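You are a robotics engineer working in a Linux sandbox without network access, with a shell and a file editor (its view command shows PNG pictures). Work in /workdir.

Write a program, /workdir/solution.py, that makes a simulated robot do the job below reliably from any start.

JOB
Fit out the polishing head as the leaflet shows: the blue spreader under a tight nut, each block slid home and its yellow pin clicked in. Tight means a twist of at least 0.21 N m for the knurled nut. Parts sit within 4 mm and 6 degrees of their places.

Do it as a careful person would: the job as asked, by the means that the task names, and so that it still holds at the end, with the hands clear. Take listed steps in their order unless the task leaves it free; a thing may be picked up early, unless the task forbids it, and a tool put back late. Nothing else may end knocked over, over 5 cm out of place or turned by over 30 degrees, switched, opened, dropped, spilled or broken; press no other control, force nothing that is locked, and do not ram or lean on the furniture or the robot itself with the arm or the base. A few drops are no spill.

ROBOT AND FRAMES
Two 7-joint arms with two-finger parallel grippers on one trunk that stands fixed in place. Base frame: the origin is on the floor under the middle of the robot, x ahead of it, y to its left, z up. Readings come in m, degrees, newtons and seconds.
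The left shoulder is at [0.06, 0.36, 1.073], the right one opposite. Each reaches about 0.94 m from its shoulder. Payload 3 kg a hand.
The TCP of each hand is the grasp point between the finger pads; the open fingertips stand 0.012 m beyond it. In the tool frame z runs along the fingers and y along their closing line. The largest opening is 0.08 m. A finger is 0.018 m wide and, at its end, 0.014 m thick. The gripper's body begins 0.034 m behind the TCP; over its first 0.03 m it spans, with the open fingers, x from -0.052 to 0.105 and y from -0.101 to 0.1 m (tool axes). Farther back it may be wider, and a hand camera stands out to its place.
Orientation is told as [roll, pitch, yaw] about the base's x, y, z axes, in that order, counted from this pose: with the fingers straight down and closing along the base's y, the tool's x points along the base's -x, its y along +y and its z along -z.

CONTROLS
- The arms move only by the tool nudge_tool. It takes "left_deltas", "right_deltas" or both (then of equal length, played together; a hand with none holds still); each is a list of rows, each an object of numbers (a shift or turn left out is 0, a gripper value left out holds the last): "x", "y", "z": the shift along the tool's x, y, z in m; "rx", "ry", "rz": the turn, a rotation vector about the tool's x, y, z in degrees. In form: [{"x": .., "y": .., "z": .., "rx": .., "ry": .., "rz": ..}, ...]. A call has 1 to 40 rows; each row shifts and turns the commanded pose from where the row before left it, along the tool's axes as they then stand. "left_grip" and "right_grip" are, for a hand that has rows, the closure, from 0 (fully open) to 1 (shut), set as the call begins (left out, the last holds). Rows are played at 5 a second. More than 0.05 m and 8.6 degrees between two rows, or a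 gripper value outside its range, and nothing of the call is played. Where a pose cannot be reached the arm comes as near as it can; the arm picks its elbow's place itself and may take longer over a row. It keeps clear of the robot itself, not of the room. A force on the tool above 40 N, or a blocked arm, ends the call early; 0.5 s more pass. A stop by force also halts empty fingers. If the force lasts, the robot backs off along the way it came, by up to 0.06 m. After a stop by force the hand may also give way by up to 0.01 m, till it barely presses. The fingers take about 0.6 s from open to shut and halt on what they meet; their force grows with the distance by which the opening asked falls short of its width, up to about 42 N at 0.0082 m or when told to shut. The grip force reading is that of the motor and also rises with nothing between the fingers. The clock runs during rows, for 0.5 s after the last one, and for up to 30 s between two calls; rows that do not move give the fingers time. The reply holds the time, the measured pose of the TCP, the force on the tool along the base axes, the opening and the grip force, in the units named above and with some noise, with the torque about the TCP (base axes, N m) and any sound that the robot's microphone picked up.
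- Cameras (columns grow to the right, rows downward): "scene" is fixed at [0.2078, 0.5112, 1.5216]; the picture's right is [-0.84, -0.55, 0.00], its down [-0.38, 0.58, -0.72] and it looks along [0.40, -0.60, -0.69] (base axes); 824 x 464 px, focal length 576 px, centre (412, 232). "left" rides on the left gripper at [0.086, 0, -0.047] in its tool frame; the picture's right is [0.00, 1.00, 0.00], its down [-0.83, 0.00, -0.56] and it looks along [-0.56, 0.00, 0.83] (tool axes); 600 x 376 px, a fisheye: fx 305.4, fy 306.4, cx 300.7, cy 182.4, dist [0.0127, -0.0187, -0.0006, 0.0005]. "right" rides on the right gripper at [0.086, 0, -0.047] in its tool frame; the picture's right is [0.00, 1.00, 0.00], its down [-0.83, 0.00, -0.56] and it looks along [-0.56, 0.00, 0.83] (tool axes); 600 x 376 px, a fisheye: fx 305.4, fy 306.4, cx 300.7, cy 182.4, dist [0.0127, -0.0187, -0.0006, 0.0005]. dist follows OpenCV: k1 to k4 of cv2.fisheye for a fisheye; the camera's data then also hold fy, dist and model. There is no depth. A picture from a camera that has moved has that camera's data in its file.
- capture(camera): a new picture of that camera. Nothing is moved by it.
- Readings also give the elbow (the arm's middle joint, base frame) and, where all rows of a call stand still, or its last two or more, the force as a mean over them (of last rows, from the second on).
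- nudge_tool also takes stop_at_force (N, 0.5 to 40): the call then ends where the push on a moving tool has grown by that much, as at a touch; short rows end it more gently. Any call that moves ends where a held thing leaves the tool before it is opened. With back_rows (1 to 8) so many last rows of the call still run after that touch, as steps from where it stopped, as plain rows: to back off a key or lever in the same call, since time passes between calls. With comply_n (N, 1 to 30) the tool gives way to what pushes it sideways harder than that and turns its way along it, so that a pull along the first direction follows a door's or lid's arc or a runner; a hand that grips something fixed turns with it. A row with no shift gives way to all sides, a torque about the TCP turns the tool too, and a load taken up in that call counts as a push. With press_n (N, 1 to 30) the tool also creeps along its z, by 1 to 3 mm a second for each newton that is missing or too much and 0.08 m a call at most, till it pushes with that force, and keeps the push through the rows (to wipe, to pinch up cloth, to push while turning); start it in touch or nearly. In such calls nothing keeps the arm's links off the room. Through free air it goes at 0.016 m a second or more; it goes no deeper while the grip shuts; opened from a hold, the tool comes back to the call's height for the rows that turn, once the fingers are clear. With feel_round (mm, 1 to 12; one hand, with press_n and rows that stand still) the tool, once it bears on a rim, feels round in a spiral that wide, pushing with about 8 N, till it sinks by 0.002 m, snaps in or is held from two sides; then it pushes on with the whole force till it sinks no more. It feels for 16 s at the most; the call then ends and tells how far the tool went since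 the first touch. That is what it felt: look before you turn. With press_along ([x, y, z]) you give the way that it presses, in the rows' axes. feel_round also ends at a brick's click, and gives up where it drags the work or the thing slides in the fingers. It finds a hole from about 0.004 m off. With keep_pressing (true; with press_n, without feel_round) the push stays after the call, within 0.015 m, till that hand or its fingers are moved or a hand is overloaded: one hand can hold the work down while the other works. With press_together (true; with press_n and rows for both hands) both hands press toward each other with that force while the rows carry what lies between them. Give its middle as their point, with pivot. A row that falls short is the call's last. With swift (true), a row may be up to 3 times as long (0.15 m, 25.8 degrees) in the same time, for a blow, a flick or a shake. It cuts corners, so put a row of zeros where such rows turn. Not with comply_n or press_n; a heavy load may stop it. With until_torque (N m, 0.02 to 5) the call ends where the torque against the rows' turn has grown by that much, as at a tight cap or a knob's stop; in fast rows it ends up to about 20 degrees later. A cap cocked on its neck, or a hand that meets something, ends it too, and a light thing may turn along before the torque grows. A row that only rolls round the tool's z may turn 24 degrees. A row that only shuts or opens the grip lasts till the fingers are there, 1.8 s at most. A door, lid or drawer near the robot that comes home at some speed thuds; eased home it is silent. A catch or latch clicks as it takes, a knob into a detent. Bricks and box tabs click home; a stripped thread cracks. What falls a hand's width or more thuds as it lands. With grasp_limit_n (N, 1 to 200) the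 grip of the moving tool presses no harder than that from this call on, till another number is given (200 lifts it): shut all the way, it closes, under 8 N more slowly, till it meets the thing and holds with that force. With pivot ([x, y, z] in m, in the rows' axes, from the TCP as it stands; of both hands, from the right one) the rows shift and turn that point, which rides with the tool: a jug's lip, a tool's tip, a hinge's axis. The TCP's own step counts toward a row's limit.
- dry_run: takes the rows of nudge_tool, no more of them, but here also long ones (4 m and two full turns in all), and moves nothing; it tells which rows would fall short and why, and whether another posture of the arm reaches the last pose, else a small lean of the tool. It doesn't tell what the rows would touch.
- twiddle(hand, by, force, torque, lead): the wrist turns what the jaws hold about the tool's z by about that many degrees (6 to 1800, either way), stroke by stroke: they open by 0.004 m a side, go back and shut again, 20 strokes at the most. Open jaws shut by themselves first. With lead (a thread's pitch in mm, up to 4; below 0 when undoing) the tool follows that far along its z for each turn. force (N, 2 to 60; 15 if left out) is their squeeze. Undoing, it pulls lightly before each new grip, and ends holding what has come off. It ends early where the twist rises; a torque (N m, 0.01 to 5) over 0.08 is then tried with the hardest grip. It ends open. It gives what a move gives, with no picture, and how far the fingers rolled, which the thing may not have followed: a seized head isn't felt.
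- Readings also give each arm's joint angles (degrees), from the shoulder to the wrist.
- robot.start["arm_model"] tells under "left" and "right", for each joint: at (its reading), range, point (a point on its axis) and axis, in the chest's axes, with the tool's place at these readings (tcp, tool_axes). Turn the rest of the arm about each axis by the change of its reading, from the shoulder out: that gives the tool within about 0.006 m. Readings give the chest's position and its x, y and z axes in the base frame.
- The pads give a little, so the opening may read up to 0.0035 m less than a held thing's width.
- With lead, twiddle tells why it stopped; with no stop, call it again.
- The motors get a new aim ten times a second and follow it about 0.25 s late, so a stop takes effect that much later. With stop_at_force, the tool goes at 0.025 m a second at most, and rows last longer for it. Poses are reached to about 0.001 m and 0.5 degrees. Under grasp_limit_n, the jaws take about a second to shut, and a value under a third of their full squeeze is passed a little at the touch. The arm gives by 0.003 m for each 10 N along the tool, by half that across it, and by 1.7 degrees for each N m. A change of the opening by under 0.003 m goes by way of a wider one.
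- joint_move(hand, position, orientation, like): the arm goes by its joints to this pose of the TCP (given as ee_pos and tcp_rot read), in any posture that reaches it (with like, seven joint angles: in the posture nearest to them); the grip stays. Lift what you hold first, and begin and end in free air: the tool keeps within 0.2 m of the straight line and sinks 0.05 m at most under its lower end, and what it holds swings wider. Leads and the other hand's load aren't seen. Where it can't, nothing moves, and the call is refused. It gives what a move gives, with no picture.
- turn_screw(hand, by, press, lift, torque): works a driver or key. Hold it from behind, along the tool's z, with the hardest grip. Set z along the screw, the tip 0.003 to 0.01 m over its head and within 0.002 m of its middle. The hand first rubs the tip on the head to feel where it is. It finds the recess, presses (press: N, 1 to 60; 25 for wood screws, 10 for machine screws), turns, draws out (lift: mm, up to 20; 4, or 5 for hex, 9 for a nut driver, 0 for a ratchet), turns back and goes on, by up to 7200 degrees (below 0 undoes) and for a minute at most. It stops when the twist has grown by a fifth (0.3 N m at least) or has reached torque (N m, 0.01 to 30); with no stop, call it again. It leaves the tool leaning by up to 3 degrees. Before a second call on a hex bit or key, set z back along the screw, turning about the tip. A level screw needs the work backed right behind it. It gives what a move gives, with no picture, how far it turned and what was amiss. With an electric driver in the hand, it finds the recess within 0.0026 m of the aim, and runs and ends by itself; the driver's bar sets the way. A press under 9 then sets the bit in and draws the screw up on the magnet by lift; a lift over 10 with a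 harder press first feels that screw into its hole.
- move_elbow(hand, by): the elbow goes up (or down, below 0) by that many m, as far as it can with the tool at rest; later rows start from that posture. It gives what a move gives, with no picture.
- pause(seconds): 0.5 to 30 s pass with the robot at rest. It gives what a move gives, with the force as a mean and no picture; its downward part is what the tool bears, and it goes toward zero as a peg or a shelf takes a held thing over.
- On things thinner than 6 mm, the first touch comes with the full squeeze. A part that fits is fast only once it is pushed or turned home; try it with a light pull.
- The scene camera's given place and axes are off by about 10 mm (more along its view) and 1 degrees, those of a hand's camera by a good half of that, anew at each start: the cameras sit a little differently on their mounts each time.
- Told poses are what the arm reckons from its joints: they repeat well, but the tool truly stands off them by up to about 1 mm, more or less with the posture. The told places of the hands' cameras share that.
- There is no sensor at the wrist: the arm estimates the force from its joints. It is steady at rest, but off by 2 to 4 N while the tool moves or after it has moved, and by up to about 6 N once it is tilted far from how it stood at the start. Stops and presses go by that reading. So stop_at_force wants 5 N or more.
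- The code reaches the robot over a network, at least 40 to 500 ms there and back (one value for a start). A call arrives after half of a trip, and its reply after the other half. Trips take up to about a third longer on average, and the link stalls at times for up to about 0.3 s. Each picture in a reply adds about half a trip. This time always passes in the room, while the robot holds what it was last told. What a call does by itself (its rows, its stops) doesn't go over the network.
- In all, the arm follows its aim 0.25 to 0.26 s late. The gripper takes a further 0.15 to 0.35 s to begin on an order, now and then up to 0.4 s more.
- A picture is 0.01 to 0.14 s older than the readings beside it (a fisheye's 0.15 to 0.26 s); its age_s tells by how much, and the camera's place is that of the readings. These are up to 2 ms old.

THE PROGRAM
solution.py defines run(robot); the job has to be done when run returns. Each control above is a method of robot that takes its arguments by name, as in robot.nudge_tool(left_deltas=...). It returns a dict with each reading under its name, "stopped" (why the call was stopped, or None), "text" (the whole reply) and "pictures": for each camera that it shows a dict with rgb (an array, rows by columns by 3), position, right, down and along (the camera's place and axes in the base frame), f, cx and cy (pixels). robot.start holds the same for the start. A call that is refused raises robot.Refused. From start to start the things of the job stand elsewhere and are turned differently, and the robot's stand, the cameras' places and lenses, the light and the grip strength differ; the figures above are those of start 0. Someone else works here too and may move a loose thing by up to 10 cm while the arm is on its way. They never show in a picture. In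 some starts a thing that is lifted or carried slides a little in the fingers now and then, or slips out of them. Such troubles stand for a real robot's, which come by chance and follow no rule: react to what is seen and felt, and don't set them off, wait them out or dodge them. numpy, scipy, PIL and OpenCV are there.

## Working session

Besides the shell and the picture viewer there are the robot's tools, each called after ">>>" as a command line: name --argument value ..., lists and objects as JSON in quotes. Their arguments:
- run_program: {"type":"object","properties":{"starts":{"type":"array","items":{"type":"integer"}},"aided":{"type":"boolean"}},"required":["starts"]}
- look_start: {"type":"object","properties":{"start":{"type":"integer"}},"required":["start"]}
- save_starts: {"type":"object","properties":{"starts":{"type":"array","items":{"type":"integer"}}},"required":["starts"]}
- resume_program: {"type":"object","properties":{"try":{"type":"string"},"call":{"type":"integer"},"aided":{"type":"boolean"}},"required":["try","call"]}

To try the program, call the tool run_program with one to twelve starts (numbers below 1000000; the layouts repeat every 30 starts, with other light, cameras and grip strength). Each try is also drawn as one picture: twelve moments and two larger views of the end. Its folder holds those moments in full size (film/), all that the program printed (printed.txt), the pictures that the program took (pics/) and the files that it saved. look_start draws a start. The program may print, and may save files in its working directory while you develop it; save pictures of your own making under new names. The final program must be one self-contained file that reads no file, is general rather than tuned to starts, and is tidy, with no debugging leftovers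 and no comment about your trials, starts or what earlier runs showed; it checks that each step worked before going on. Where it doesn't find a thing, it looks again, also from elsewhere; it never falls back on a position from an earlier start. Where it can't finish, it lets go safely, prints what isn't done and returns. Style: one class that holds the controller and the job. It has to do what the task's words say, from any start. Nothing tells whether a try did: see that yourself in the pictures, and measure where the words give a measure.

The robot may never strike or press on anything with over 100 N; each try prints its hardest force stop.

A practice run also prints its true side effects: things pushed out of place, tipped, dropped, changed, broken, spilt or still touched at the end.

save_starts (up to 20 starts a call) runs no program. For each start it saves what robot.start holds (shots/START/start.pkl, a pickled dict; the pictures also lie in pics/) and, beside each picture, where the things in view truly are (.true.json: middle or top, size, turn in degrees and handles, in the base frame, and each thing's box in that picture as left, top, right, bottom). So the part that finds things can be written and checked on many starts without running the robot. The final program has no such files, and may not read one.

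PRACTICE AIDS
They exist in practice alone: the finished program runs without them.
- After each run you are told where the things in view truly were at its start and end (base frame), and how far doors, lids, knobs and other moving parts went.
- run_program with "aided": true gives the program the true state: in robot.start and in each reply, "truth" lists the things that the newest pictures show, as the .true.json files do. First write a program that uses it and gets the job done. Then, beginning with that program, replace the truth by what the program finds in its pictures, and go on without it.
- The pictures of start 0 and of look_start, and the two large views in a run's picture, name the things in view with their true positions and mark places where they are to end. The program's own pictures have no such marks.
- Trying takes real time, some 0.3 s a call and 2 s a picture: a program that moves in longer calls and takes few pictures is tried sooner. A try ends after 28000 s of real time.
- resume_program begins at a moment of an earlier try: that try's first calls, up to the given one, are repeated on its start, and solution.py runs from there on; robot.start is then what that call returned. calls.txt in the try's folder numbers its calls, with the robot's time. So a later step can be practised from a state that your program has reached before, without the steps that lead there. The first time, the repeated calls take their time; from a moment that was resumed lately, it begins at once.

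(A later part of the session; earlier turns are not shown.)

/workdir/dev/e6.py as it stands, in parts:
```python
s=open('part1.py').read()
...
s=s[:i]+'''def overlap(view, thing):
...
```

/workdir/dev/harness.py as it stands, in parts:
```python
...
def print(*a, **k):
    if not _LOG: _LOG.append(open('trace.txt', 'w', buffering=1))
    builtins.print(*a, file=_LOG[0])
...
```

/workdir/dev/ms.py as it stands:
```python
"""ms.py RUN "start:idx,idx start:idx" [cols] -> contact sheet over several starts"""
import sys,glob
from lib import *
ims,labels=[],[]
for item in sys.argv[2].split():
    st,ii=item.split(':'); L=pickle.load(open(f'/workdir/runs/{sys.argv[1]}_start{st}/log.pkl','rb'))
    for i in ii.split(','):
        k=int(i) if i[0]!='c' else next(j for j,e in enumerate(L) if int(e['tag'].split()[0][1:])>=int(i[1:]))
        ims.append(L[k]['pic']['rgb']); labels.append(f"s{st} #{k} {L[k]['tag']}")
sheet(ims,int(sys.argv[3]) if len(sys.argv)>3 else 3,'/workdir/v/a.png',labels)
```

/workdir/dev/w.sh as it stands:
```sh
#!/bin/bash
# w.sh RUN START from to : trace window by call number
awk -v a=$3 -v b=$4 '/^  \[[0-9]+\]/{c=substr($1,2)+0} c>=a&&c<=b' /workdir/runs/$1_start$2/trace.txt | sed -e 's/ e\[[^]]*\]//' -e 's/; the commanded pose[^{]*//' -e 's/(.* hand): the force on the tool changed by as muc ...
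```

```bash
cd /workdir/dev; python3 ms.py 027 "289:21,22,23,24,25,26" 3; ./w.sh 027 289 215 256 240
```

```text
  [215] r {5} t426.0 [0.8348 -0.0847 0.8368] [0.0 25.8 -135.0] F[0.5 2.1 -1.3] Tz-0.1 w0.0396 q[-11 70 45 69 -45 35 -191]  
  [216] pause r {seconds: 0.5} t427.2 [0.8348 -0.0847 0.8368] [0.0 25.8 -135.0] F[0.3 2.0 -1.3] Tz-0.11 w0.0396 q[-11 70 45 69 -45 35 -191]  
  [217] pic#38 right
    measure <seat block [ 0.8355 -0.0833  0.7642] s0.79>
< is_seated = True
> pick <block@[0.5885 0.1458 0.7202] y184 t0 right lean25 off[0.    0.    0.032] turnNone way0 sw0.000 w0.034 cost37 yaws 184>135 seat [ 0.8355 -0.1647  0.7642] t0.0 final=True>
  [218] r {16 grip: 0.425} t433.8 [0.5881 0.1454 0.8021] [0.0 25.0 -175.8] F[-2.3 1.2 -1.0] Tz-0.18 w0.0455 q[28 50 20 92 -61 33 -96]  
  [219] pause r {seconds: 0.5} t435.0 [0.5882 0.1453 0.802] [0.0 25.0 -175.8] F[-1.9 1.0 -1.1] Tz-0.17 w0.0455 q[28 50 20 92 -61 33 -96]  
  [220] pic#39 right
    measure <block@[0.5887 0.1455 0.7202] y185.4 t0 s0.81>
  [221] r {2} t436.5 [0.5887 0.1454 0.7872] [0.0 25.0 -174.4] F[-1.1 1.0 -0.1] Tz-0.04 w0.0455 q[28 52 19 91 -62 32 -96]  
  [222] r {8 stop_at_force: 7.0} t438.9 [0.5883 0.1455 0.7534] [0.0 25.0 -174.4] F[-0.5 0.0 0.2] Tz0.04 w0.0455 q[30 56 17 88 -64 30 -94]  
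  [223] pause r {seconds: 0.5} t440.1 [0.5883 0.1456 0.7536] [0.0 25.0 -174.4] F[-0.4 0.0 -0.1] Tz0.02 w0.0455 q[30 56 17 88 -64 30 -94]  
  [224] pic#40 right
    measure <block@[0.5811 0.1448 0.7015] y276.3 t0 s0.49>
  [225] r {3 stop_at_force: 10.0} t441.8 [0.581 0.1444 0.7518] [0.0 25.0 -174.4] F[-0.6 0.2 -0.3] Tz0.03 w0.0455 q[30 55 17 90 -64 29 -92]  
  [226] r {2 grasp_limit_n: 12.0 grip: 1.0} t444.0 [0.5815 0.1444 0.7519] [0.0 25.0 -174.4] F[-0.3 0.3 -0.1] Tz0.03 w0.0339 q[30 55 17 90 -64 29 -92]  
  [227] r {2 grasp_limit_n: 200.0 grip: 1.0} t445.6 [0.5815 0.1444 0.7519] [0.0 25.0 -174.4] F[-0.2 0.2 -0.1] Tz0.04 w0.0337 q[30 55 17 90 -65 29 -92]  
  [228] pause r {seconds: 0.5} t446.8 [0.5815 0.1444 0.7519] [0.0 25.0 -174.4] F[-0.3 0.1 -0.4] Tz0.05 w0.0337 q[30 55 17 90 -64 29 -92]  
  [229] pic#41 right
    sag 0.0103
  [230] r {7} t449.3 [0.5819 0.1439 0.7752] [0.0 25.0 -174.4] F[-0.7 0.2 -2.2] Tz-0.21 w0.0337 q[29 52 18 92 -63 30 -94]  
< pick = True
> fit_block <block@[0.5811 0.1448 0.7202] y276 t0 right lean25 off[0.    0.    0.032] turnNone way0 sw0.000 w0.034 cost37 yaws 185>135 seat [ 0.8355 -0.1647  0.7642] t0.0 final=True>
  [231] r {16} t453.3 [0.8639 -0.1942 0.82] [0.1 25.2 135.0] F[-0.9 -0.4 -0.7] Tz0.06 w0.0337 q[9 66 12 55 -41 52 -99]  
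  [232] pause r {seconds: 0.5} t454.6 [0.8638 -0.1938 0.8199] [0.1 25.1 135.0] F[-0.9 -0.4 -1.0] Tz0.06 w0.0337 q[9 66 12 55 -41 52 -99]  
  [233] pic#42 right
    sag 0.0138
  [234] r {4 stop_at_force: 10.0} t456.4 [0.864 -0.1941 0.8079] [0.1 25.1 135.0] F[-0.7 -0.3 -0.9] Tz0.04 w0.0337 q[9 68 11 54 -41 52 -99]  
  [235] r {2 stop_at_force: 10.0} t457.5 [0.8652 -0.194 0.8076] [0.1 25.1 135.0] F[-1.5 0.0 -0.5] Tz0.07 w0.0337 q[9 68 11 53 -41 52 -99]  
< bring = ([ 0.8648 -0.194   0.7959] 134.9628 25.0000)
  [236] r {6 stop_at_force: 6.0} t459.6 [0.8649 -0.1942 0.7962] [0.1 25.1 135.0] F[-0.2 0.6 1.2] Tz0.03 w0.0337 q[9 70 11 52 -41 52 -99] STOP:row 6 force
  [237] r {2 grip: 0.525} t461.1 [0.8649 -0.1941 0.7961] [0.1 25.1 135.0] F[-0.3 1.2 0.5] Tz0.04 w0.0376 q[9 70 11 52 -41 52 -99]  
  [238] r {2 grip: 1.0} t462.6 [0.8649 -0.1942 0.7961] [0.1 25.1 135.0] F[-0.1 1.1 0.5] Tz0.03 w0.0 q[9 70 11 52 -41 52 -99]  
  [239] r {18 stop_at_force: 14.0} t466.9 [0.8307 -0.1594 0.7957] [0.1 25.1 135.0] F[-0.6 0.5 0.4] Tz-0.01 w0.0 q[11 63 10 64 -43 48 -92]  
  [240] r {2 grip: 0.5} t468.7 [0.8307 -0.1594 0.7956] [0.1 25.1 135.0] F[-0.6 0.3 0.4] Tz-0.02 w0.04 q[11 63 10 64 -43 48 -92]  
  [241] r {5} t470.4 [0.8308 -0.16 0.8358] [0.1 25.1 135.0] F[-0.2 0.9 -1.0] Tz0.0 w0.04 q[11 59 11 66 -42 51 -93]  
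  [242] pause r {seconds: 0.5} t471.6 [0.8309 -0.1598 0.8361] [0.1 25.1 135.0] F[-0.1 1.2 -0.8] Tz-0.03 w0.04 q[11 59 11 66 -42 51 -93]  
  [243] pic#43 right
    measure <seat block [ 0.8355 -0.1648  0.7642] s0.00>
  [244] r {20 grip: 0.0} t476.8 [0.7276 -0.1469 0.8902] [0.3 14.7 17.8] F[-1.0 -0.7 -1.2] Tz-0.1 w0.0801 q[13 48 6 70 -5 76 2]  
  [245] pause r {seconds: 0.5} t478.0 [0.7277 -0.1469 0.8901] [0.3 14.7 17.9] F[-1.0 -0.7 -1.0] Tz-0.05 w0.0801 q[13 48 6 70 -5 77 2]  
  [246] pic#44 right
    measure <seat block [ 0.8356 -0.1648  0.7642] s0.00>
  [247] r {13 grip: 0.0} t481.7 [0.7834 -0.1204 0.8902] [0.2 10.1 108.0] F[-1.0 0.6 -0.4] Tz0.07 w0.0801 q[10 53 16 66 -25 65 -76]  
  [248] pause r {seconds: 0.5} t482.9 [0.7835 -0.1197 0.8908] [0.2 10.1 107.9] F[-1.2 0.7 -0.5] Tz0.06 w0.0801 q[10 53 16 66 -25 65 -76]  
  [249] pic#45 right
    measure <seat block [ 0.8355 -0.1648  0.7642] s0.00>
  [250] r {13 grip: 0.0} t486.6 [0.7914 -0.1248 0.8912] [0.0 8.2 -172.1] F[-1.1 0.5 0.8] Tz-0.09 w0.0801 q[-4 52 32 76 -33 53 -154]  
  [251] pause r {seconds: 0.5} t487.9 [0.7914 -0.1247 0.8914] [0.0 8.2 -172.2] F[-1.4 0.6 1.2] Tz-0.07 w0.0801 q[-4 52 32 76 -33 53 -154]  
  [252] pic#46 right
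    measure <seat block [ 0.8358 -0.1647  0.7642] s0.00>
< is_seated = False
Trouble: the block is not in its place
> recover <block@[0.5811 0.1448 0.7202] y276 t0 right lean25 off[0.    0.    0.032] turnNone way0 sw0.000 w0.034 cost37 yaws 185>135 seat [ 0.8355 -0.1647  0.7642] t0.0 final=True>
  [253] r {2 grip: 0.0} t489.4 [0.7914 -0.1247 0.8913] [0.0 8.2 -172.2] F[-1.4 0.6 1.1] Tz-0.06 w0.0801 q[-4 52 32 76 -33 53 -154]  
  [254] r {1} t490.3 [0.7914 -0.1247 0.8913] [0.0 8.2 -172.2] F[-1.6 0.7 0.9] Tz-0.07 w0.0801 q[-4 52 32 76 -33 53 -154]  
  [255] r {25 grip: 0.0} t496.0 [0.764 -0.133 0.931] [0.0 5.2 17.9] F[-2.1 0.0 -0.9] Tz-0.02 w0.0801 q[13 47 8 67 -6 71 3]  
  [256] pause r {seconds: 0.5} t497.2 [0.764 -0.1331 0.9309] [0.0 5.2 18.0] F[-2.1 -0.2 -1.0] Tz-0.03 w0.0801 q[13 47 8 67 -6 71 2]  
```

View /workdir/v/a.png

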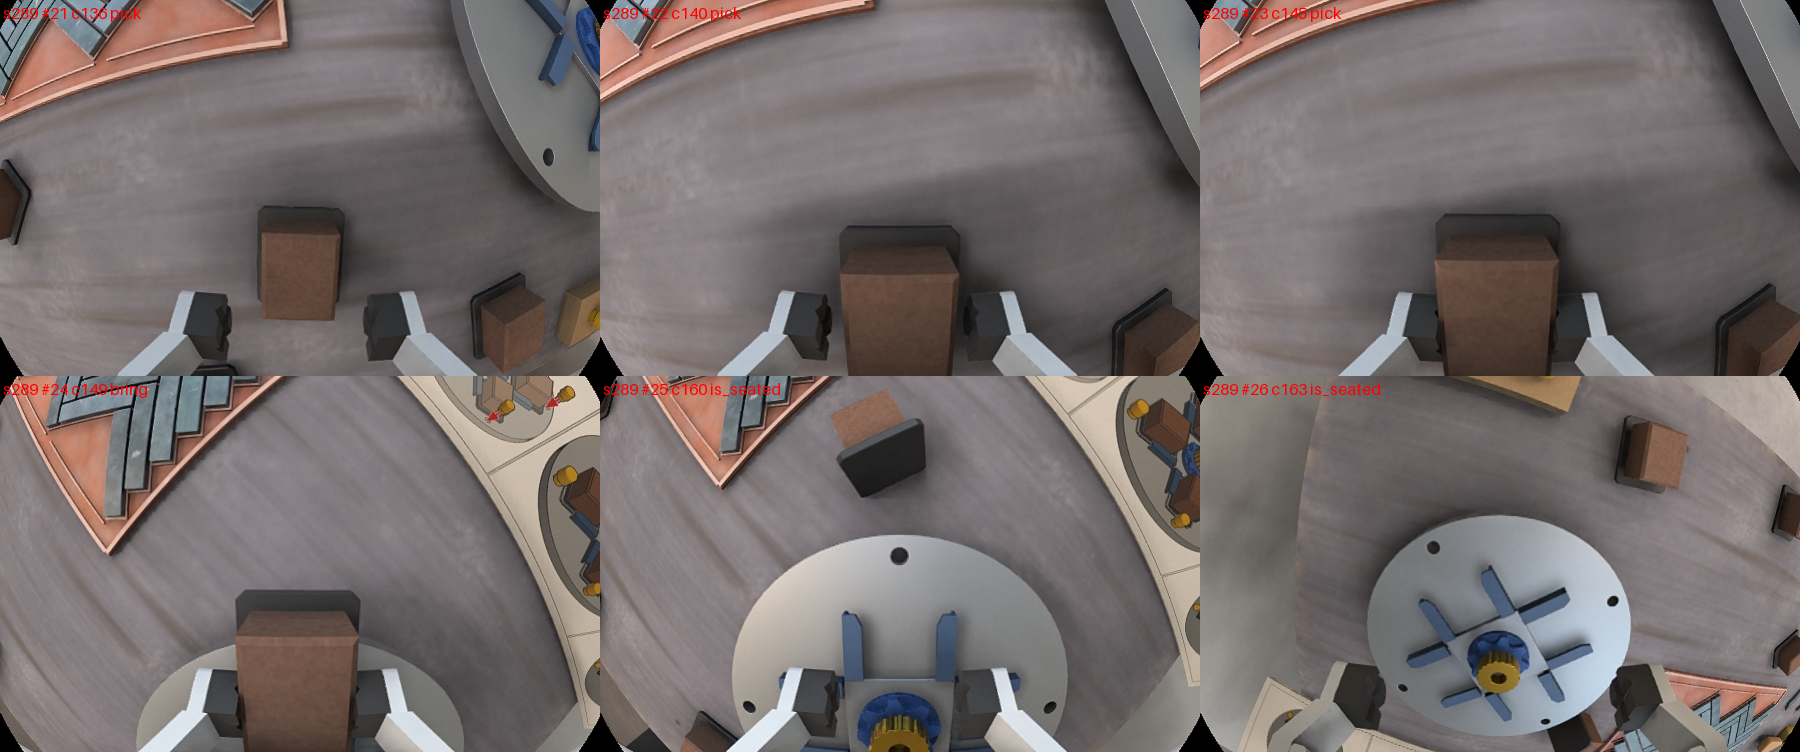

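```bash
cd /workdir/dev; cat part1.py
```

```text
"""Fits out the polishing head: spreader, knurled nut, four abrasive blocks, four locking pins.

Lengths are in metres and angles in degrees. A pose of a hand is (TCP, yaw, lean): the tool is
turned by yaw about the vertical and leans about its closing line, the fingers towards the camera.
The place of a part is the middle of its underside; one that lies on its side is tilted towards its
yaw. A step that goes wrong raises RuntimeError.
"""
from collections import Counter
from functools import lru_cache
from itertools import product
from types import SimpleNamespace as Record

import cv2
import numpy as np
from scipy.optimize import least_squares
from scipy.spatial.transform import Rotation

UP = np.array([0.0, 0.0, 1.0])
HANDS = ("right", "left")
SIDE = {"right": 1.0, "left": -1.0}
OTHER = {"right": "left", "left": "right"}

# The bench and the head. Heights on the head count from the top of its disc.
BENCH_Z = 0.72
DISC_HEIGHT, DISC_RADIUS = 0.044, 0.105
HOLE_ORBIT, HOLE_RADIUS = 0.094, 0.0042
RAIL_INNER, RAIL_OUTER, RAIL_START, RAIL_END, RAIL_TOP = 0.0185, 0.0285, 0.030, 0.066, 0.009
HUB_HALF, HUB_TOP, STUD_TOP = 0.030, 0.005, 0.022
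BLOCK_ENTRY, BLOCK_HOME = 0.098, 0.057
PIN_SHANK = 0.013
LEAFLET_FOOT, LEAFLET_SLOPE = 0.14, 35.0
CARRY_HEIGHT, HOVER = 0.118, 0.05
CAMERA, FINGER_ROW = np.array([0.086, 0.0, -0.047]), 260
NUT_TORQUE, NUT_STROKE, THREAD_PITCH, THREAD_LENGTH = 0.26, 240.0, 0.0015, 0.008


# ---- geometry

def heading(angle):
    """The level unit vector at an angle from the base's x."""
    a = np.radians(angle)
    return np.stack([np.cos(a), np.sin(a), np.zeros_like(a)], -1)


def bearing(vector):
    return float(np.degrees(np.arctan2(vector[1], vector[0])))


def wrap(angle, period=360.0):
    return (angle + period / 2) % period - period / 2


def ramp(value, low, high):
    return np.clip((value - low) / (high - low), 0.0, 1.0)


def turned(yaw=0.0, pitch=0.0, roll=0.0):
    (cy, cp, cr), (sy, sp, sr) = (f(np.radians([yaw, pitch, roll])) for f in (np.cos, np.sin))
    return np.array([[cy * cp, cy * sp * sr - sy * cr, cy * sp * cr + sy * sr],
                     [sy * cp, sy * sp * sr + cy * cr, sy * sp * cr - cy * sr],
                     [-sp, cp * sr, cp * cr]])


def tool_axes(yaw, lean, roll=0.0):
    return turned(yaw, lean, roll) * [-1.0, 1.0, -1.0]


def flat_distance(a, b):
    return float(np.hypot(a[0] - b[0], a[1] - b[1]))


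def ring(radius, z):
    return radius * heading(np.arange(0.0, 360.0, 15.0)) + z * UP


def cylinder(radius, bottom, top):
    return np.r_[ring(radius, bottom), ring(radius, top)]


def rectangle(x, y, z):
    return np.array([[x, y, z], [-x, y, z], [-x, -y, z], [x, -y, z]])


def hole_places(centre, yaw):
    return centre + HOLE_ORBIT * heading(yaw + 90.0 * np.arange(4))


def fingertip_depth(lean):
    """How far the lowest edge of the fingers lies under the TCP."""
    return 0.012 * np.cos(np.radians(lean)) + 0.009 * abs(np.sin(np.radians(lean)))


@lru_cache(maxsize=None)
def hand_points(opening):
    """Points on the fingers, the gripper's body and its cameras in the tool frame, each with a margin."""
    points = []
    for z in np.linspace(0.012, -0.033, 16):
        thickness = np.interp(-z, [0.005, 0.02, 0.034], [0.0145, 0.023, 0.027])
        half = np.interp(-z, [0.005, 0.034], [0.009, 0.0105])
        points += [(x, side * (opening / 2 + y), z, 0.0)
                   for x, y, side in product((-half, 0, half), np.linspace(0, thickness, 4), (-1, 1))]
    body = [(-0.02, -0.034), (0.0, -0.034), (0.02, -0.034), (-0.03, -0.06), (0.03, -0.06)]
    front = [(0.075, -0.053), (0.086, -0.046), (0.097, -0.040), (0.112, -0.065)]
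    back = [(-0.053, -0.042), (-0.042, -0.042), (-0.03, -0.042), (-0.053, -0.065), (-0.053, -0.087)]
    for section, half, count in ((body, 0.1, 17), (front, 0.016, 3), (back, 0.045, 7)):
        points += [(x, y, z, 0.002) for (x, z), y in product(section, np.linspace(-half, half, count))]
    return np.array(points)


def gaps(points, columns):
    """Distances from points to upright columns (x, y, yaw, half length, half width, rounding, top)."""
    x, y, yaw, length, width, rounding, top = columns.T
    dx, dy, above = points[:, :1] - x, points[:, 1:2] - y, points[:, 2:3] - top
    c, s = np.cos(np.radians(yaw)), np.sin(np.radians(yaw))
    u, v = np.abs(dx * c + dy * s) - length + rounding, np.abs(dy * c - dx * s) - width + rounding
    aside = np.hypot(np.maximum(u, 0), np.maximum(v, 0)) + np.minimum(np.maximum(u, v), 0) - rounding
    return np.where((aside > 0) & (above > 0), np.hypot(aside, above), np.maximum(aside, above))


def in_sight(eye, points, columns):
    """Which of the points no column hides from an eye."""
    shares = np.minimum(np.arange(0.003, 0.12, 0.005) / np.linalg.norm(eye - points[0]), 0.9)
    rays = points[:, None] + shares[None, :, None] * (eye - points)[:, None]
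    near = columns[np.hypot(*(columns[:, :2] - points[0, :2]).T) - columns[:, 3] < 0.15]
    return (gaps(rays.reshape(-1, 3), near).min(1, initial=1.0) > -0.0005).reshape(len(points), -1).all(1)


# The loose things. hull: the convex shape that shows the colour. solids: columns as (half length,
# half width, rounding, top). rest: how high it stands over the bench. period: after how much it
# looks the same again. turns: the tool's yaws against the part, with the width between the pads.
# holds: where the fingertips' lowest edge may be, as (shift away from the camera, height).
# leans: those of the tool that suit it. tilts: how it may lie after a fall, and how unlikely that is.
KINDS = {
    "spreader": Record(colour="blue", hull=np.r_[cylinder(0.023, 0.0, 0.003), ring(0.02, 0.009)],
                       solids=[(0.023, 0.023, 0.023, 0.009)], rest=0.0, period=45.0,
                       turns=[(turn, 0.046) for turn in range(0, 360, 45)],
                       holds=[(0.0, 0.0015), (0.006, 0.0015), (-0.006, 0.0015), (0.0, 0.004)],
                       leans=range(0, 31, 5), tilts={0: 0.0, 25: 0.08, 90: 0.08}),
    "nut": Record(colour="brass", hull=np.r_[ring(0.011, 0.0), cylinder(0.0148, 0.004, 0.016)],
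                  solids=[(0.015, 0.015, 0.015, 0.016)], rest=0.0, period=None,
                  turns=[(turn, 0.030) for turn in range(0, 360, 5)],
                  holds=[(0.0, 0.004), (0.0, 0.009), (0.006, 0.004), (-0.004, 0.009)],
                  leans=range(0, 36, 5), tilts={0: 0.0, 35: 0.08, 90: 0.03, 180: 0.0}),
    "block": Record(colour="brown", hull=np.r_[rectangle(0.021, 0.017, 0.0056), rectangle(0.021, 0.017, 0.034),
                                               rectangle(0.019, 0.015, 0.036)],
                    solids=[(0.028, 0.023, 0.003, 0.0056), (0.021, 0.017, 0.0, 0.035)], rest=0.0, period=180.0,
                    turns=[(0, 0.034), (90, 0.042), (180, 0.034), (270, 0.042)],
                    holds=[(0.0, 0.017), (0.0, 0.021), (0.0, 0.025)],
                    leans=range(0, 36, 5), tilts={0: 0.0, 30: 0.1, 103: 0.08}),
    "pin": Record(colour="yellow", hull=np.r_[ring(0.006, PIN_SHANK), cylinder(0.008, 0.021, 0.036)],
                  solids=[(0.008, 0.008, 0.008, 0.036)], rest=0.009, period=None,
                  turns=[(turn, 0.016) for turn in range(0, 360, 10)],
                  holds=[(0.0, 0.022), (0.003, 0.022), (-0.003, 0.022), (0.0, 0.025)],
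                  leans=range(0, 46, 5), tilts={0: 0.0, 45: 0.06, 90: 0.0, 135: 0.06, 180: 0.04}),
    "rack": Record(colour="tan", hull=np.r_[rectangle(0.085, 0.022, 0), rectangle(0.085, 0.022, 0.022)],
                   solids=[(0.085, 0.022, 0.0, 0.022)], rest=0.0, period=180.0),
}
# The convex pieces of a thing that is not drawn well by its hull, and whether they show its colour.
PIECES = {"nut": [(cylinder(0.011, 0.0, 0.004), True), (cylinder(0.0148, 0.004, 0.016), True)],
          "pin": [(cylinder(0.004, 0.0, PIN_SHANK), False), (cylinder(0.006, PIN_SHANK, 0.02), True),
                  (cylinder(0.008, 0.02, 0.036), True)]}
COUNTS = {"spreader": 1, "nut": 1, "block": 4, "pin": 4}
LOOKALIKES = {"nut": ("pin", "rack"), "pin": ("nut",)}


def part(name, place, yaw=0.0, tilt=0.0, spin=0.0, **more):
    """A thing that is spun about its own axis, then tilted towards its yaw."""
    return Record(name=name, place=place, yaw=yaw, tilt=tilt, spin=spin, **more)


def stopover(thing, place, yaw):
    """A seat on which a thing is set down on its way."""
    return part(thing.name, place, yaw, thing.tilt, thing.spin, entry=[place], leans=None, final=False)


def lacking(things):
    """How many parts of each kind the job needs besides the given ones."""
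    return Counter(COUNTS) - Counter(thing.name for thing in things)


def is_same(thing, other):
    return thing.name == other.name and flat_distance(thing.place, other.place) < 0.012


def is_on(thing, seat):
    """Whether a thing stands on a seat, though it may not be all the way down."""
    offset = thing.place - seat.place
    return not thing.tilt and np.hypot(*offset[:2]) < 0.003 and abs(offset[2]) < 0.01


def is_overturned(thing):
    """Whether a thing lies so that only a change of hands can right it."""
    return thing.tilt == 180 and thing.name != "pin"


def righted(thing):
    """The tilt at which to set a thing down: flat if it is a fallen pin, else as near upright as a hand gets it."""
    return 90 if thing.name == "pin" and 0 < thing.tilt < 180 else max(0, thing.tilt - 65)


def at_rest(seat):
    """The thing that has been let go at a seat on the bench, once it has come to rest."""
    tilt = 90 if seat.name == "pin" and 0 < seat.tilt < 180 else seat.tilt * (seat.tilt > 65)
    return part(seat.name, seat.place, seat.yaw, tilt, seat.spin * bool(tilt))


def attitude(thing):
    return turned(thing.yaw, thing.tilt) @ turned(thing.spin)


def hull_of(thing):
    return thing.place + KINDS[thing.name].hull @ attitude(thing).T


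def middle_of(thing):
    return hull_of(thing).mean(0)


def extent_of(thing):
    """The lowest and the highest corner of the box around a thing, against its place and yaw."""
    corners = [rectangle(length, width, z) for length, width, _, top in KINDS[thing.name].solids for z in (0.0, top)]
    corners = np.concatenate(corners) @ attitude(changed(thing, yaw=0.0)).T
    return corners.min(0), corners.max(0)


def columns_of(thing):
    """The room that a thing takes up."""
    if thing.tilt:
        low, high = extent_of(thing)
        middle = thing.place + turned(thing.yaw) @ (low + high) / 2
        return [(*middle[:2], thing.yaw, *(high - low)[:2] / 2, 0.0, thing.place[2] + high[2])]
    return [(*thing.place[:2], thing.yaw, *solid[:3], thing.place[2] + solid[3]) for solid in KINDS[thing.name].solids]


def grasps(thing, seat):
    """The ways of holding a thing: the tool's lean and the TCP's place against the thing when it is upright.

    With a sweep, the fingers come down wide open beside the thing and draw it to the TCP as they shut.
    A tilted thing is held across its axis, the tool turned its way or the other way, or else by its ends.
    """
    def grasp(lean, offset, width, cost, turn=None, way=0, sweep=0):
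        return Record(lean=lean, offset=tuple(offset), width=width, turn=turn, way=way,
                      sweep=sweep * (0.036 - width / 2), cost=cost + 25 * abs(sweep))

    kind = KINDS[thing.name]
    radius, _, _, length = kind.solids[-1]
    widths = sorted({width for _, width in kind.turns})
    slides = thing.name != "block" and middle_of(thing)[2] < BENCH_Z + 0.02
    sweeps = [0, 1, -1] if slides and not seat.final else [0]
    if not thing.tilt:
        for lean, (rank, (shift, height)), width, sweep in product(seat.leans or kind.leans, enumerate(kind.holds),
                                                                   widths, sweeps):
            if not (seat.leans and shift):
                yield grasp(lean, (shift, 0.0, height + fingertip_depth(lean)), width,
                            abs(lean) + 8 * min(rank, 2) + 10 * (width != widths[0]), sweep=sweep)
        return
    heights = (0.012, 0.0145) if thing.tilt == 180 else (0.0, 0.005, 0.008)
    for lean, way, above, sweep in product(range(-25, 51, 5), (1, -1), heights, sweeps):
        cost, last_lean = 0.008 * lean ** 2 + 400 * above, lean - way * (thing.tilt - seat.tilt)
        if -60 <= last_lean <= 65:
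            yield grasp(lean - way * thing.tilt, above * UP @ turned(pitch=way * thing.tilt) + 0.8 * length * UP,
                        widths[bool(thing.spin)], cost + 0.008 * last_lean ** 2, 90 - 90 * way, way, sweep)
        if thing.tilt == seat.tilt == 90:
            offset = (sweep * radius / 2, -way * length / 2, above)
            yield grasp(lean, offset, length, cost + 20 + 10 * abs(sweep), 90 * way)


def holding(grasp, spot, yaw, sweep=0.0):
    """The pose in which a grasp holds a part that is at a spot."""
    tilt = grasp.way * spot.tilt
    return spot.place + turned(yaw, tilt) @ np.add(grasp.offset, [0, sweep, 0]), yaw, grasp.lean + tilt


def eye_of(pose):
    return pose[0] + tool_axes(*pose[1:]) @ CAMERA


def raised(pose, height):
    return pose[0] + height * UP, pose[1], pose[2]


def changed(record, **fields):
    return Record(**{**vars(record), **fields})


# ---- pictures

def project(view, points):
    """The pixels of points in the base frame."""
    q = (np.asarray(points, float) - view.origin) @ view.axes
    r = np.hypot(q[..., 0], q[..., 1]) + 1e-12
    if view.dist is None:
        radius = r / np.maximum(q[..., 2], 1e-6)
    else:
        theta = np.arctan2(r, q[..., 2])
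        radius = theta * np.polyval([*view.dist[::-1], 1.0], theta * theta)
    return view.centre + view.focal * q[..., :2] * (radius / r)[..., None]


def cast(view, pixels, z):
    """Where the rays through pixels meet the level z."""
    q = (np.asarray(pixels, float) - view.centre) / view.focal
    radius = np.hypot(q[..., 0], q[..., 1]) + 1e-12
    theta = np.arctan(radius)
    if view.dist is not None:
        for _ in range(8):
            theta = radius / np.polyval([*view.dist[::-1], 1.0], theta * theta)
    ray = np.concatenate([q * (np.sin(theta) / radius)[..., None], np.cos(theta)[..., None]], -1) @ view.axes.T
    return view.origin + ray * (z - view.origin[2]) / np.minimum(ray[..., 2:], -1e-6)


def sample(image, pixels):
    """The image's values at an array (rows by columns by 2) of pixels."""
    pixels = pixels.astype(np.float32)
    return cv2.remap(image, pixels[..., 0], pixels[..., 1], cv2.INTER_LINEAR, borderMode=cv2.BORDER_REPLICATE)


def in_frame(view, pixels, border=2):
    rows, columns = view.rgb.shape[:2]
    u, v = pixels[..., 0], pixels[..., 1]
    return (u >= border) & (u <= columns - 1 - border) & (v >= border) & (v <= rows - 1 - border)


def remounted(view, mount):
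    """The view with its camera shifted and turned on its mount."""
    return changed(view, origin=view.told_origin + view.told_axes @ mount[:3],
                   axes=view.told_axes @ Rotation.from_rotvec(mount[3:]).as_matrix())


def pixel_size(view, point):
< truncated lines 331-389 >
..., middle[2]]), yaw=yaws[k], score=scores[k][i, j])


def find_hole(view, guess, radius, reach):
    """The middle of a dark round hole in a level face within reach of a guess, or None."""
    cell = 0.0004
    ticks = np.arange(-int((reach + 2 * radius) / cell), int((reach + 2 * radius) / cell) + 1) * cell
    patch = np.log(8 + sample(view.grey, project(view, level_grid(guess[0] + ticks, guess[1] + ticks, guess[2]))))
    span = int(1.5 * radius / cell)
    offsets = np.arange(-span, span + 1) * cell
    r = np.hypot(offsets[:, None], offsets[None, :])
    inside, ring = (r < 0.85 * radius), (r > 1.15 * radius) & (r < 1.5 * radius)
    response = cv2.filter2D(patch, -1, (ring / ring.sum() - inside / inside.sum()).astype(np.float32))
    response[np.hypot(ticks[:, None], ticks[None, :]) > reach] = -np.inf
    i, j = np.unravel_index(np.argmax(response), response.shape)
    middle = np.array([guess[0] + ticks[i], guess[1] + ticks[j], guess[2]])
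    spokes = heading(np.arange(0.0, 360.0, 10.0))
    steps = np.linspace(0.5 * radius, 1.5 * radius, 41)
    for _ in range(2):
        pixels = project(view, middle + spokes[:, None] * steps[None, :, None])
        slope = np.gradient(cv2.GaussianBlur(sample(view.grey, pixels), (9, 1), 2), axis=1)
        weight = np.maximum(slope - 0.5 * slope.max(1, keepdims=True), 0) + 1e-12
        edge = (weight * steps).sum(1) / weight.sum(1)
        usable = in_frame(view, pixels[:, -1]) & (slope.max(1) > 0.25 * np.median(slope.max(1)))
        design = np.c_[spokes[:, :2], np.ones(len(spokes))]
        for limit in (0.25, 0.12, 0.12):
            if usable.sum() < 24:
                return None
            fit = np.linalg.lstsq(design[usable], edge[usable], rcond=None)[0]
            usable &= np.abs(design @ fit - edge) < limit * radius
        middle[:2] += fit[:2]
    clear = response[i, j] > 0.15 and usable.sum() >= 26 and abs(fit[2] / radius - 1) < 0.2
    return middle if clear else None


def outline(view, hull, place, axes, count=72):
    """Points of a convex part along its outline in a picture; their pixels and normals; which are in sight."""
    pixels = project(view, place + hull @ axes.T)
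    order = cv2.convexHull(pixels.astype(np.float32), returnPoints=False)[:, 0]
    order = np.r_[order, order[0]]
    sides = np.diff(pixels[order], axis=0)
    run = np.r_[0, np.cumsum(np.hypot(*sides.T) + 1e-9)]
    along = (np.arange(count) + 0.5) * run[-1] / count
    points = np.stack([np.interp(along, run, column) for column in hull[order].T], -1)
    normals = sides[np.searchsorted(run, along) - 1] @ np.array([[0, -1], [1, 0]])
    spots = place + points @ axes.T
    return (points, project(view, spots), normals / (np.hypot(*normals.T)[:, None] + 1e-9),
            in_sight(view.origin, spots, view.blockers))


def likeness(view, kind, place, axes):
    """From 0 to 1, how well the part's colour fills its outline and ends there, as far as it is in sight."""
    _, pixels, normals, shown = outline(view, kind.hull, place, axes)
    if not shown.any():
        return 0.0
    margin = max(2.0, 0.002 / pixel_size(view, place))
    middle = pixels[shown].mean(0)
    probes = np.array([pixels + margin * normals, pixels - margin * normals, middle + 0.65 * (pixels - middle)])
    outside, inside, core = (sample(view.masks[kind.colour], probes) * in_frame(view, probes[0]))[:, shown]
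    return float(np.mean(inside * (1 - outside)) * (0.5 + 0.5 * core.mean()) * ramp(shown.mean(), 0.1, 0.5))


def colour_edges(view, kind, place, axes, reach):
    """Where the part's colour ends near its outline: points of the part, normals, and the edge's pixels."""
    points, pixels, normals, shown = outline(view, kind.hull, place, axes)
    steps = np.linspace(-1, 1, 41) * max(3.0, reach / pixel_size(view, place))
    probes = pixels[:, None] + steps[None, :, None] * normals[:, None]
    profile = sample(view.masks[kind.colour], probes) - 0.5
    falls = (profile[:, :-1] > 0) & (profile[:, 1:] <= 0) & in_frame(view, probes[:, 1:])
    found = np.flatnonzero(falls.any(1) & shown)
    at = np.argmin(np.where(falls, np.abs(steps[:-1]), np.inf), axis=1)[found]
    before, after = profile[found, at], profile[found, at + 1]
    offsets = steps[at] + (steps[1] - steps[0]) * before / (before - after)
    return points[found], normals[found], pixels[found] + offsets[:, None] * normals[found]


def overlap(view, thing):
    """From 0 to 1, how well a drawing of a thing covers the patch of its colour, as far as that is in sight."""
    kind, middle = KINDS[thing.name], middle_of(thing)
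    cell = np.linalg.norm(np.ptp(kind.hull, axis=0)) / 40 / pixel_size(view, middle)
    corner = project(view, middle) - 24 * cell
    pixels = corner + cell * np.stack(np.meshgrid(np.arange(48), np.arange(48)), -1)
    pieces = [(thing.place + hull @ attitude(thing).T, float(coloured))
              for hull, coloured in PIECES.get(thing.name, [(kind.hull, True)])]
    drawing = np.zeros((192, 192), np.float32)
    for points, colour in sorted(pieces, key=lambda piece: -np.linalg.norm(piece[0].mean(0) - view.origin)):
        cv2.fillConvexPoly(drawing, cv2.convexHull(np.int32(4 * (project(view, points) - corner) / cell + 2)), colour)
    drawing = cv2.resize(drawing, (48, 48), interpolation=cv2.INTER_AREA)
    seen = sample(view.masks[kind.colour], pixels)
    near = (cv2.dilate(drawing, np.ones((9, 9))) > 0) & in_frame(view, pixels)
    if not near.any():
        return 0.0
    shown = in_sight(view.origin, cast(view, pixels[near], middle[2] + 0.004), view.blockers)
    both, either = (pick(drawing, seen)[near] @ shown for pick in (np.minimum, np.maximum))
    return float(both / max(either, 0.5 * drawing.sum()))


def fit_outline(views, kind, posed, spread):
    """Moves a part until its outline lies on the edge of its colour; posed makes a pose of the shifts."""
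    def misfit(x):
        place, axes = posed(x)
        errors = [np.sum((project(view, place + points @ axes.T) - edges) * normals, 1)
                  for view, (points, normals, edges) in zip(views, marks)]
        return np.concatenate([*errors, x / spread])

    shifts = np.zeros(len(spread))
    for reach in (0.008, 0.004, 0.002, 0.0015):
        marks = [colour_edges(view, kind, *posed(shifts), reach) for view in views]
        if sum(len(mark[0]) for mark in marks) >= 12:
            scale = max(0.7, 0.25 * reach / pixel_size(views[-1], posed(shifts)[0]))
            shifts = least_squares(misfit, shifts, loss="cauchy", f_scale=scale, x_scale=spread, max_nfev=8).x
    return shifts


def star(view, place):
    """How the spreader is turned, from the eight bright points of its star, and how clearly they show."""
    angles = np.arange(0.0, 360.0, 5.0)
    pixels = project(view, place + 0.009 * UP + np.array([0.017, 0.0185, 0.02])[:, None, None] * heading(angles))
    wave = np.mean(np.log(sample(view.grey, pixels) + 8).mean(0) * np.exp(8j * np.radians(angles)))
    return float(np.degrees(np.angle(wave)) / 8 - 5.6), abs(wave)


def right_way_round(views, thing):
    """A level spreader or nut, upside down if its upper face shows no star, or a boss round the hole."""
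    height = KINDS[thing.name].solids[0][-1] * UP
    top = thing.place if thing.tilt else thing.place + height
    if thing.name == "spreader":
        overturned = np.median([star(view, top - height)[1] for view in views]) < 0.012
    else:
        spokes = np.arange(0.0075, 0.0126, 0.0005)[:, None, None] * heading(np.arange(0.0, 360.0, 10.0))
        holes = [(view, find_hole(view, top, 0.0052, 0.003)) for view in views]
        faces = [np.log(sample(view.grey, project(view, hole + spokes)) + 8)
                 for view, hole in holes if hole is not None]
        overturned = np.median([np.quantile(np.ptp(face, axis=0), 0.75) for face in faces] or [0.0]) > 0.15
    return changed(thing, tilt=180, place=top) if overturned else changed(thing, tilt=0, place=top - height)


def exposure(view, thing):
    """The share of a thing's outline that is in sight."""
    _, pixels, _, shown = outline(view, KINDS[thing.name].hull, thing.place, attitude(thing))
    return float(np.mean(shown & in_frame(view, pixels)))


def measure(views, guess, free_height=False):
    """A thing as the views show it near a guess."""
    def shifted(start, x):
        return changed(start, place=start.place + x[:3] * [1, 1, free_height], yaw=start.yaw + x[3] * turns)

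    def fitted(start):
        def posed(x):
            return shifted(start, x).place, attitude(shifted(start, x))

        thing = shifted(start, fit_outline(views, kind, posed, np.array([0.02, 0.02, 0.005, 30.0])))
        return changed(thing, range=np.linalg.norm(thing.place - views[-1].origin),
                       score=min(likeness(view, kind, thing.place, attitude(thing)) for view in views))

    kind = KINDS[guess.name]
    turns = kind.period == 180 or guess.tilt % 180 != 0
    best = fitted(guess)
    if guess.name == "block" and not guess.tilt:
        best = max(best, fitted(changed(best, yaw=best.yaw + 90)), key=lambda thing: thing.score)
    if guess.name == "spreader" and not guess.tilt:
        best.yaw = star(views[-1], best.place)[0]
    return best


def is_gone(view, thing):
    """Whether a view shows the place of a thing from near, clear of the fingers and all else, and empty."""
    return (np.linalg.norm(thing.place - view.origin) < 0.3 and project(view, hull_of(thing))[:, 1].max() < FINGER_ROW
            and exposure(view, thing) > 0.95 and measure([view], thing).score < 0.3)


def blobs(mask):
    """The area and the middle of each solid patch of a mask."""
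    solid = cv2.morphologyEx(mask.astype(np.uint8), cv2.MORPH_OPEN, np.ones((7, 7)))
    _, _, stats, centres = cv2.connectedComponentsWithStats(solid)
    return zip(stats[1:, cv2.CC_STAT_AREA], centres[1:])


def outline_area(view, kind, place):
    return cv2.contourArea(outline(view, kind.hull, place, np.eye(3))[1].astype(np.float32))


def traces(view, name, known, bench):
    """Where a part may lie: the patches of its colour that no known thing accounts for, the likeliest first."""
    kind = KINDS[name]
    mask = (view.masks[kind.colour] > 0.5).astype(np.uint8)
    for patch in cv2.findContours(mask, cv2.RETR_EXTERNAL, cv2.CHAIN_APPROX_SIMPLE)[0]:
        cv2.fillPoly(mask, [cv2.convexHull(patch) if name == "pin" else patch], 1)
    for thing in known:
        if thing.name in (name, *LOOKALIKES.get(name, ())):
            _, pixels, normals, _ = outline(view, KINDS[thing.name].hull, thing.place, attitude(thing))
            cv2.fillConvexPoly(mask, np.round(pixels + 3 * normals).astype(np.int32), 0)
    found = []
    for area, centre in blobs(mask):
        ray = np.array([cast(view, centre, z) for z in bench + np.arange(0.1, 0.0, -0.002)])
        ground = ray[np.argmax(np.r_[gaps(ray[:-1], view.blockers).min(1) < 0, True]), 2]
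        spot = cast(view, centre, ground + 0.5 * np.ptp(kind.hull[:, 2]))
        size = area / outline_area(view, kind, spot)
        if 0.3 < size < 1.8 and np.linalg.norm(spot - view.origin) < 0.45:
            found.append((abs(np.log(size)), spot))
    return [spot for _, spot in sorted(found, key=lambda pair: pair[0])]


def resting_height(thing, columns, bench):
    """Of the heights at which something near would bear a thing, the one nearest to its own."""
    low, _ = extent_of(thing)
    tops = columns[gaps(middle_of(thing)[None] * [1, 1, 0], columns)[0] < -low[1], 6]
    heights = np.r_[bench, tops] - low[2]
    if thing.name == "pin" and not thing.tilt:
        heights = np.r_[heights, tops - PIN_SHANK]
    return heights[np.argmin(np.abs(heights - thing.place[2] - 0.001))]


def locate(views, name, spot, bench):
    """A part that lies anyhow on the first view's line of sight through a spot, as all views show it."""
    def colour(point):
        probes = point + 0.6 * (kind.hull - kind.hull.mean(0))
        return sum(sample(view.masks[kind.colour], project(view, probes[None])).mean() for view in views)

    def centred(yaw, tilt, spin):
        return part(name, middle - middle_of(part(name, np.zeros(3), yaw, tilt, spin)), yaw, tilt, spin)

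    def rating(thing):
        return np.mean(sorted(overlap(view, thing) for view in views)[-3:])

    def drop(thing):
        return thing.place[2] - resting_height(thing, views[0].blockers, bench)

    def landed(thing):
        return measure(views, changed(thing, place=thing.place - drop(thing) * UP))

    kind = KINDS[name]
    line = np.array([cast(views[0], project(views[0], spot), z) for z in spot[2] + np.arange(-0.05, 0.05, 0.002)])
    weights = np.array([colour(point) for point in line])
    middle = np.average(line, axis=0, weights=np.maximum(weights - 0.9 * weights.max(), 0) + 1e-9)
    fits = []
    for tilt in kind.tilts:
        for spin in (0.0, 90.0) if name == "block" and tilt else (0.0,):
            first = max((centred(yaw, tilt, spin) for yaw in range(0, 360, 15)), key=rating)
            fits.append(measure(views, first, free_height=True))
            fits.append(measure(views, centred(first.yaw + 180, tilt, spin), free_height=True) if tilt % 180
                        else landed(first))
    best = max(fits, key=lambda fit: rating(fit) - kind.tilts[fit.tilt]
               - np.interp(drop(fit), [-0.05, -0.003, 0.003, 0.006], [1.0, 0.0, 0.0, 0.07]))
    if name in ("spreader", "nut") and best.tilt % 180 == 0:
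        best = right_way_round(views, best)
    if abs(drop(best)) < 0.005:
        best = landed(best)
    return changed(best, score=rating(best))


def sag(view, thing):
    """How far below its place a view shows a thing that can only have slid straight down."""
    depths = np.arange(-0.003, 0.0141, 0.001)
    scores = np.array([likeness(view, KINDS[thing.name], place, attitude(thing))
                       for place in thing.place - depths[:, None] * UP])
    return float(np.average(depths, weights=np.maximum(scores - 0.85 * scores.max(), 0) + 1e-9))


def detect(view, bench):
    """The things that stand upright on the bench in a view."""
    found = []
    for name, kind in KINDS.items():
        height = kind.hull[:, 2].mean()
        for area, centre in blobs(view.masks[kind.colour] > 0.5):
            place = cast(view, centre, bench + kind.rest + height) - height * UP
            if np.linalg.norm(place - view.origin) > 0.5 or not 0.4 < area / outline_area(view, kind, place) < 1.6:
                continue
            yaws = np.arange(0.0, 180.0, 9.0) if kind.period == 180 else [0.0]
            yaw = max(yaws, key=lambda yaw: likeness(view, kind, place, turned(yaw)))
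            thing = measure([view], part(name, place, yaw, pixel=centre))
            if thing.score > (0.5 if name in ("rack", "spreader") else 0.65):
                found.append(thing)
    return [thing for thing in found if thing.name == "rack" or
            not any(other.score > thing.score and np.hypot(*(other.pixel - thing.pixel)) < 6 for other in found)]
```

```bash
cd /workdir/dev; cat > t60.py <<'EOF'
import re,sys,glob,numpy as np
rows=[]
for run in sys.argv[1:]:
  for d in sorted(glob.glob(f'/workdir/runs/{run}_*')):
    try: L=open(d+'/trace.txt').read().split('\n')
    except: continue
    inpick=False
    for l in L:
        if l.startswith('> pick'):
            inpick=True; ms=[]; head=l
        elif inpick and l.strip().startswith('measure'):
            m=re.search(r'<(\w+)@\[(.*?)\] y(\S+) t(\S+) s(\S+)>',l)
            if m: ms.append((m.group(1),np.array(m.group(2).split(),float),float(m.group(3)),float(m.group(4)),float(m.group(5))))
        elif inpick and (l.startswith('< pick') or l.startswith('Trouble')):
            inpick=False
            if len(ms)>=2:
                a,b=ms[0],ms[-1]
                rows.append((d.split('/')[-1],a[0],a[3],np.hypot(*(a[1]-b[1])[:2])*1000,(b[1]-a[1])[2]*1000,(b[2]-a[2]+90)%180-90,a[4],b[4]))
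for name in ('block','nut','spreader','pin'):
    R=[r for r in rows if r[1]==name]
    if not R: continue
    A=np.array([r[3:] for r in R])
    print(name,len(R),'dxy q50,90,99,max',np.round(np.quantile(A[:,0],[.5,.9,.99,1]),1),'dz',np.round(np.quantile(A[:,1],[0,.01,.5,.99,1]),1),'s1',np.round(np.quantile(A[:,3],[0,.05,.5]),2),'s2',np.round(np.quantile(A[:,4],[0,.05,.5]),2))
    for r in R:
        if name!='pin' and (r[3]>1.5 or abs(r[4])>2.5 or (name=='block' and abs(r[5])>3)): print('   ',r[0],'tilt',r[2],np.round(r[3:],2))
EOF
ls ../runs | cut -c1-3 | uniq | tr '\n' ' '; python3 t60.py 018 019 020 021 022 023 024 025 027; cat t52.py | head -40
```

```text
003 004 005 006 007 008 009 010 011 012 013 014 015 016 017 018 019 020 021 022 023 024 025 026 027 block 276 dxy q50,90,99,max [0.3 0.7 3.4 7.6] dz [-21.4 -20.3  -0.1   1.6   4.4] s1 [0.6  0.86 0.99] s2 [0.41 0.55 0.89]
    018_start203 tilt 0.0 [  2.02 -20.9  -89.8    0.9    0.53]
    018_start211 tilt 0.0 [  2.95 -20.4  -89.     0.95   0.55]
    018_start211 tilt 0.0 [2.69 4.4  0.8  0.84 0.89]
    019_start201 tilt 0.0 [  1.64 -14.7  -89.3    0.9    0.51]
    019_start214 tilt 0.0 [  2.21 -19.5  -89.     0.85   0.56]
    019_start214 tilt 0.0 [  4.8  -19.2  -89.8    0.87   0.5 ]
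    024_start233 tilt 0.0 [  2.24 -20.3   89.4    0.87   0.46]
    024_start241 tilt 0.0 [2.41 3.8  0.5  0.77 0.52]
    025_start244 tilt 0.0 [  2.81 -20.   -90.     0.86   0.55]
    027_start289 tilt 0.0 [  5.18 -21.4  -88.6    0.85   0.54]
    027_start289 tilt 0.0 [  7.63 -18.7  -89.1    0.81   0.49]
    027_start296 tilt 0.0 [ 1.7  -1.3   0.8   0.75  0.5 ]
nut 119 dxy q50,90,99,max [0.2 0.5 1.6 1.8] dz [-2.8 -2.4  0.   0.9  1. ] s1 [0.91 1.   1.  ] s2 [0.69 0.88 1.  ]
    021_start13 tilt 0.0 [ 1.84 -2.8   0.    1.    0.81]
    021_start13 tilt 0.0 [ 1.71 -2.8   0.    1.    0.89]
spreader 81 dxy q50,90,99,max [0.7 1.1 1.4 1.5] dz [0.1 0.2 1.2 3.  3.1] s1 [0.83 0.86 0.89] s2 [0.61 0.85 0.92]
    018_start205 tilt 0.0 [0.85 2.5  0.7  0.87 0.92]
    018_start211 tilt 0.0 [ 1.39  2.5  -1.5   0.9   0.88]
    019_start215 tilt 0.0 [1.21 2.8  0.1  0.86 0.9 ]
    021_start13 tilt 0.0 [1.12 3.   0.8  0.87 0.92]
    023_start229 tilt 0.0 [0.36 2.7  0.3  0.87 0.93]
    023_start229 tilt 0.0 [1.06 2.9  0.5  0.86 0.89]
    024_start233 tilt 0.0 [ 0.63  3.1  -0.2   0.87  0.93]
    024_start233 tilt 0.0 [1.5  2.9  2.   0.87 0.85]
    027_start293 tilt 0.0 [0.3  2.8  0.   0.88 0.95]
    027_start295 tilt 0.0 [1.08 2.7  0.6  0.87 0.91]
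pin 249 dxy q50,90,99,max [ 1.9  4.4  6.1 24.3] dz [-25.3 -10.6  -3.5   0.2   0.5] s1 [0.54 0.8  0.99] s2 [0.26 0.57 0.79]
"""replay of find_head + calibrations on saved pictures: t52.py MODULE RUNS"""
import json,glob,sys,lib,pickle,importlib,time
core=importlib.import_module(sys.argv[1]); import numpy as np
from PIL import Image
H=pickle.load(open('heads.pkl','rb'))
def pic(f):
    d=json.load(open(f[:-4]+'.json')); d['rgb']=np.array(Image.open(f).convert('RGB')); return d
ls=core.least_squares; good=[]
def lsq(fun,x,**k):
    r=ls(fun,x,**k)
    if len(x)==10 and k['loss']=='cauchy': good.append(int(np.sum(np.hypot(*r.fun[:-10].reshape(-1,2).T)<1)))
    return r
core.least_squares=lsq
for d in sorted(sum((glob.glob(f'/workdir/runs/{r}*') for r in sys.argv[2:]),[])):
    st=int(d.split('start')[1]); fs=sorted(glob.glob(d+'/pics/*.png'))
    class R: start=dict(lib.start(st%30)); Refused=KeyError
    R.start['pictures']={f.split('_')[-1][:-4]:pic(f) for f in fs[:3]}
    f=core.HeadFitter(R); rest={h:[p for p in fs[3:] if p.endswith(h+'.png')] for h in core.HANDS}
    f.use=f.take_stock=lambda h:None; f.travel=lambda *a,**k:None
    def look(hand):
        f.neutral[hand]=0.0; return core.make_view(pic(rest[hand].pop(0)),f.mount[hand],0.0)
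    f.look=look; good.clear(); t0=time.process_time()
    try:
        f.find_head()
        for h in core.HANDS:
            if h not in f.head_for: f.calibrate(h)
    except (RuntimeError,IndexError) as e: print(repr(e),end=' ')
    print(st,good,*[np.round(1000*(p[:2]-H[st%30][:2]),1) for p in f.head_for.values()],'%.1fs'%(time.process_time()-t0),flush=True)
```

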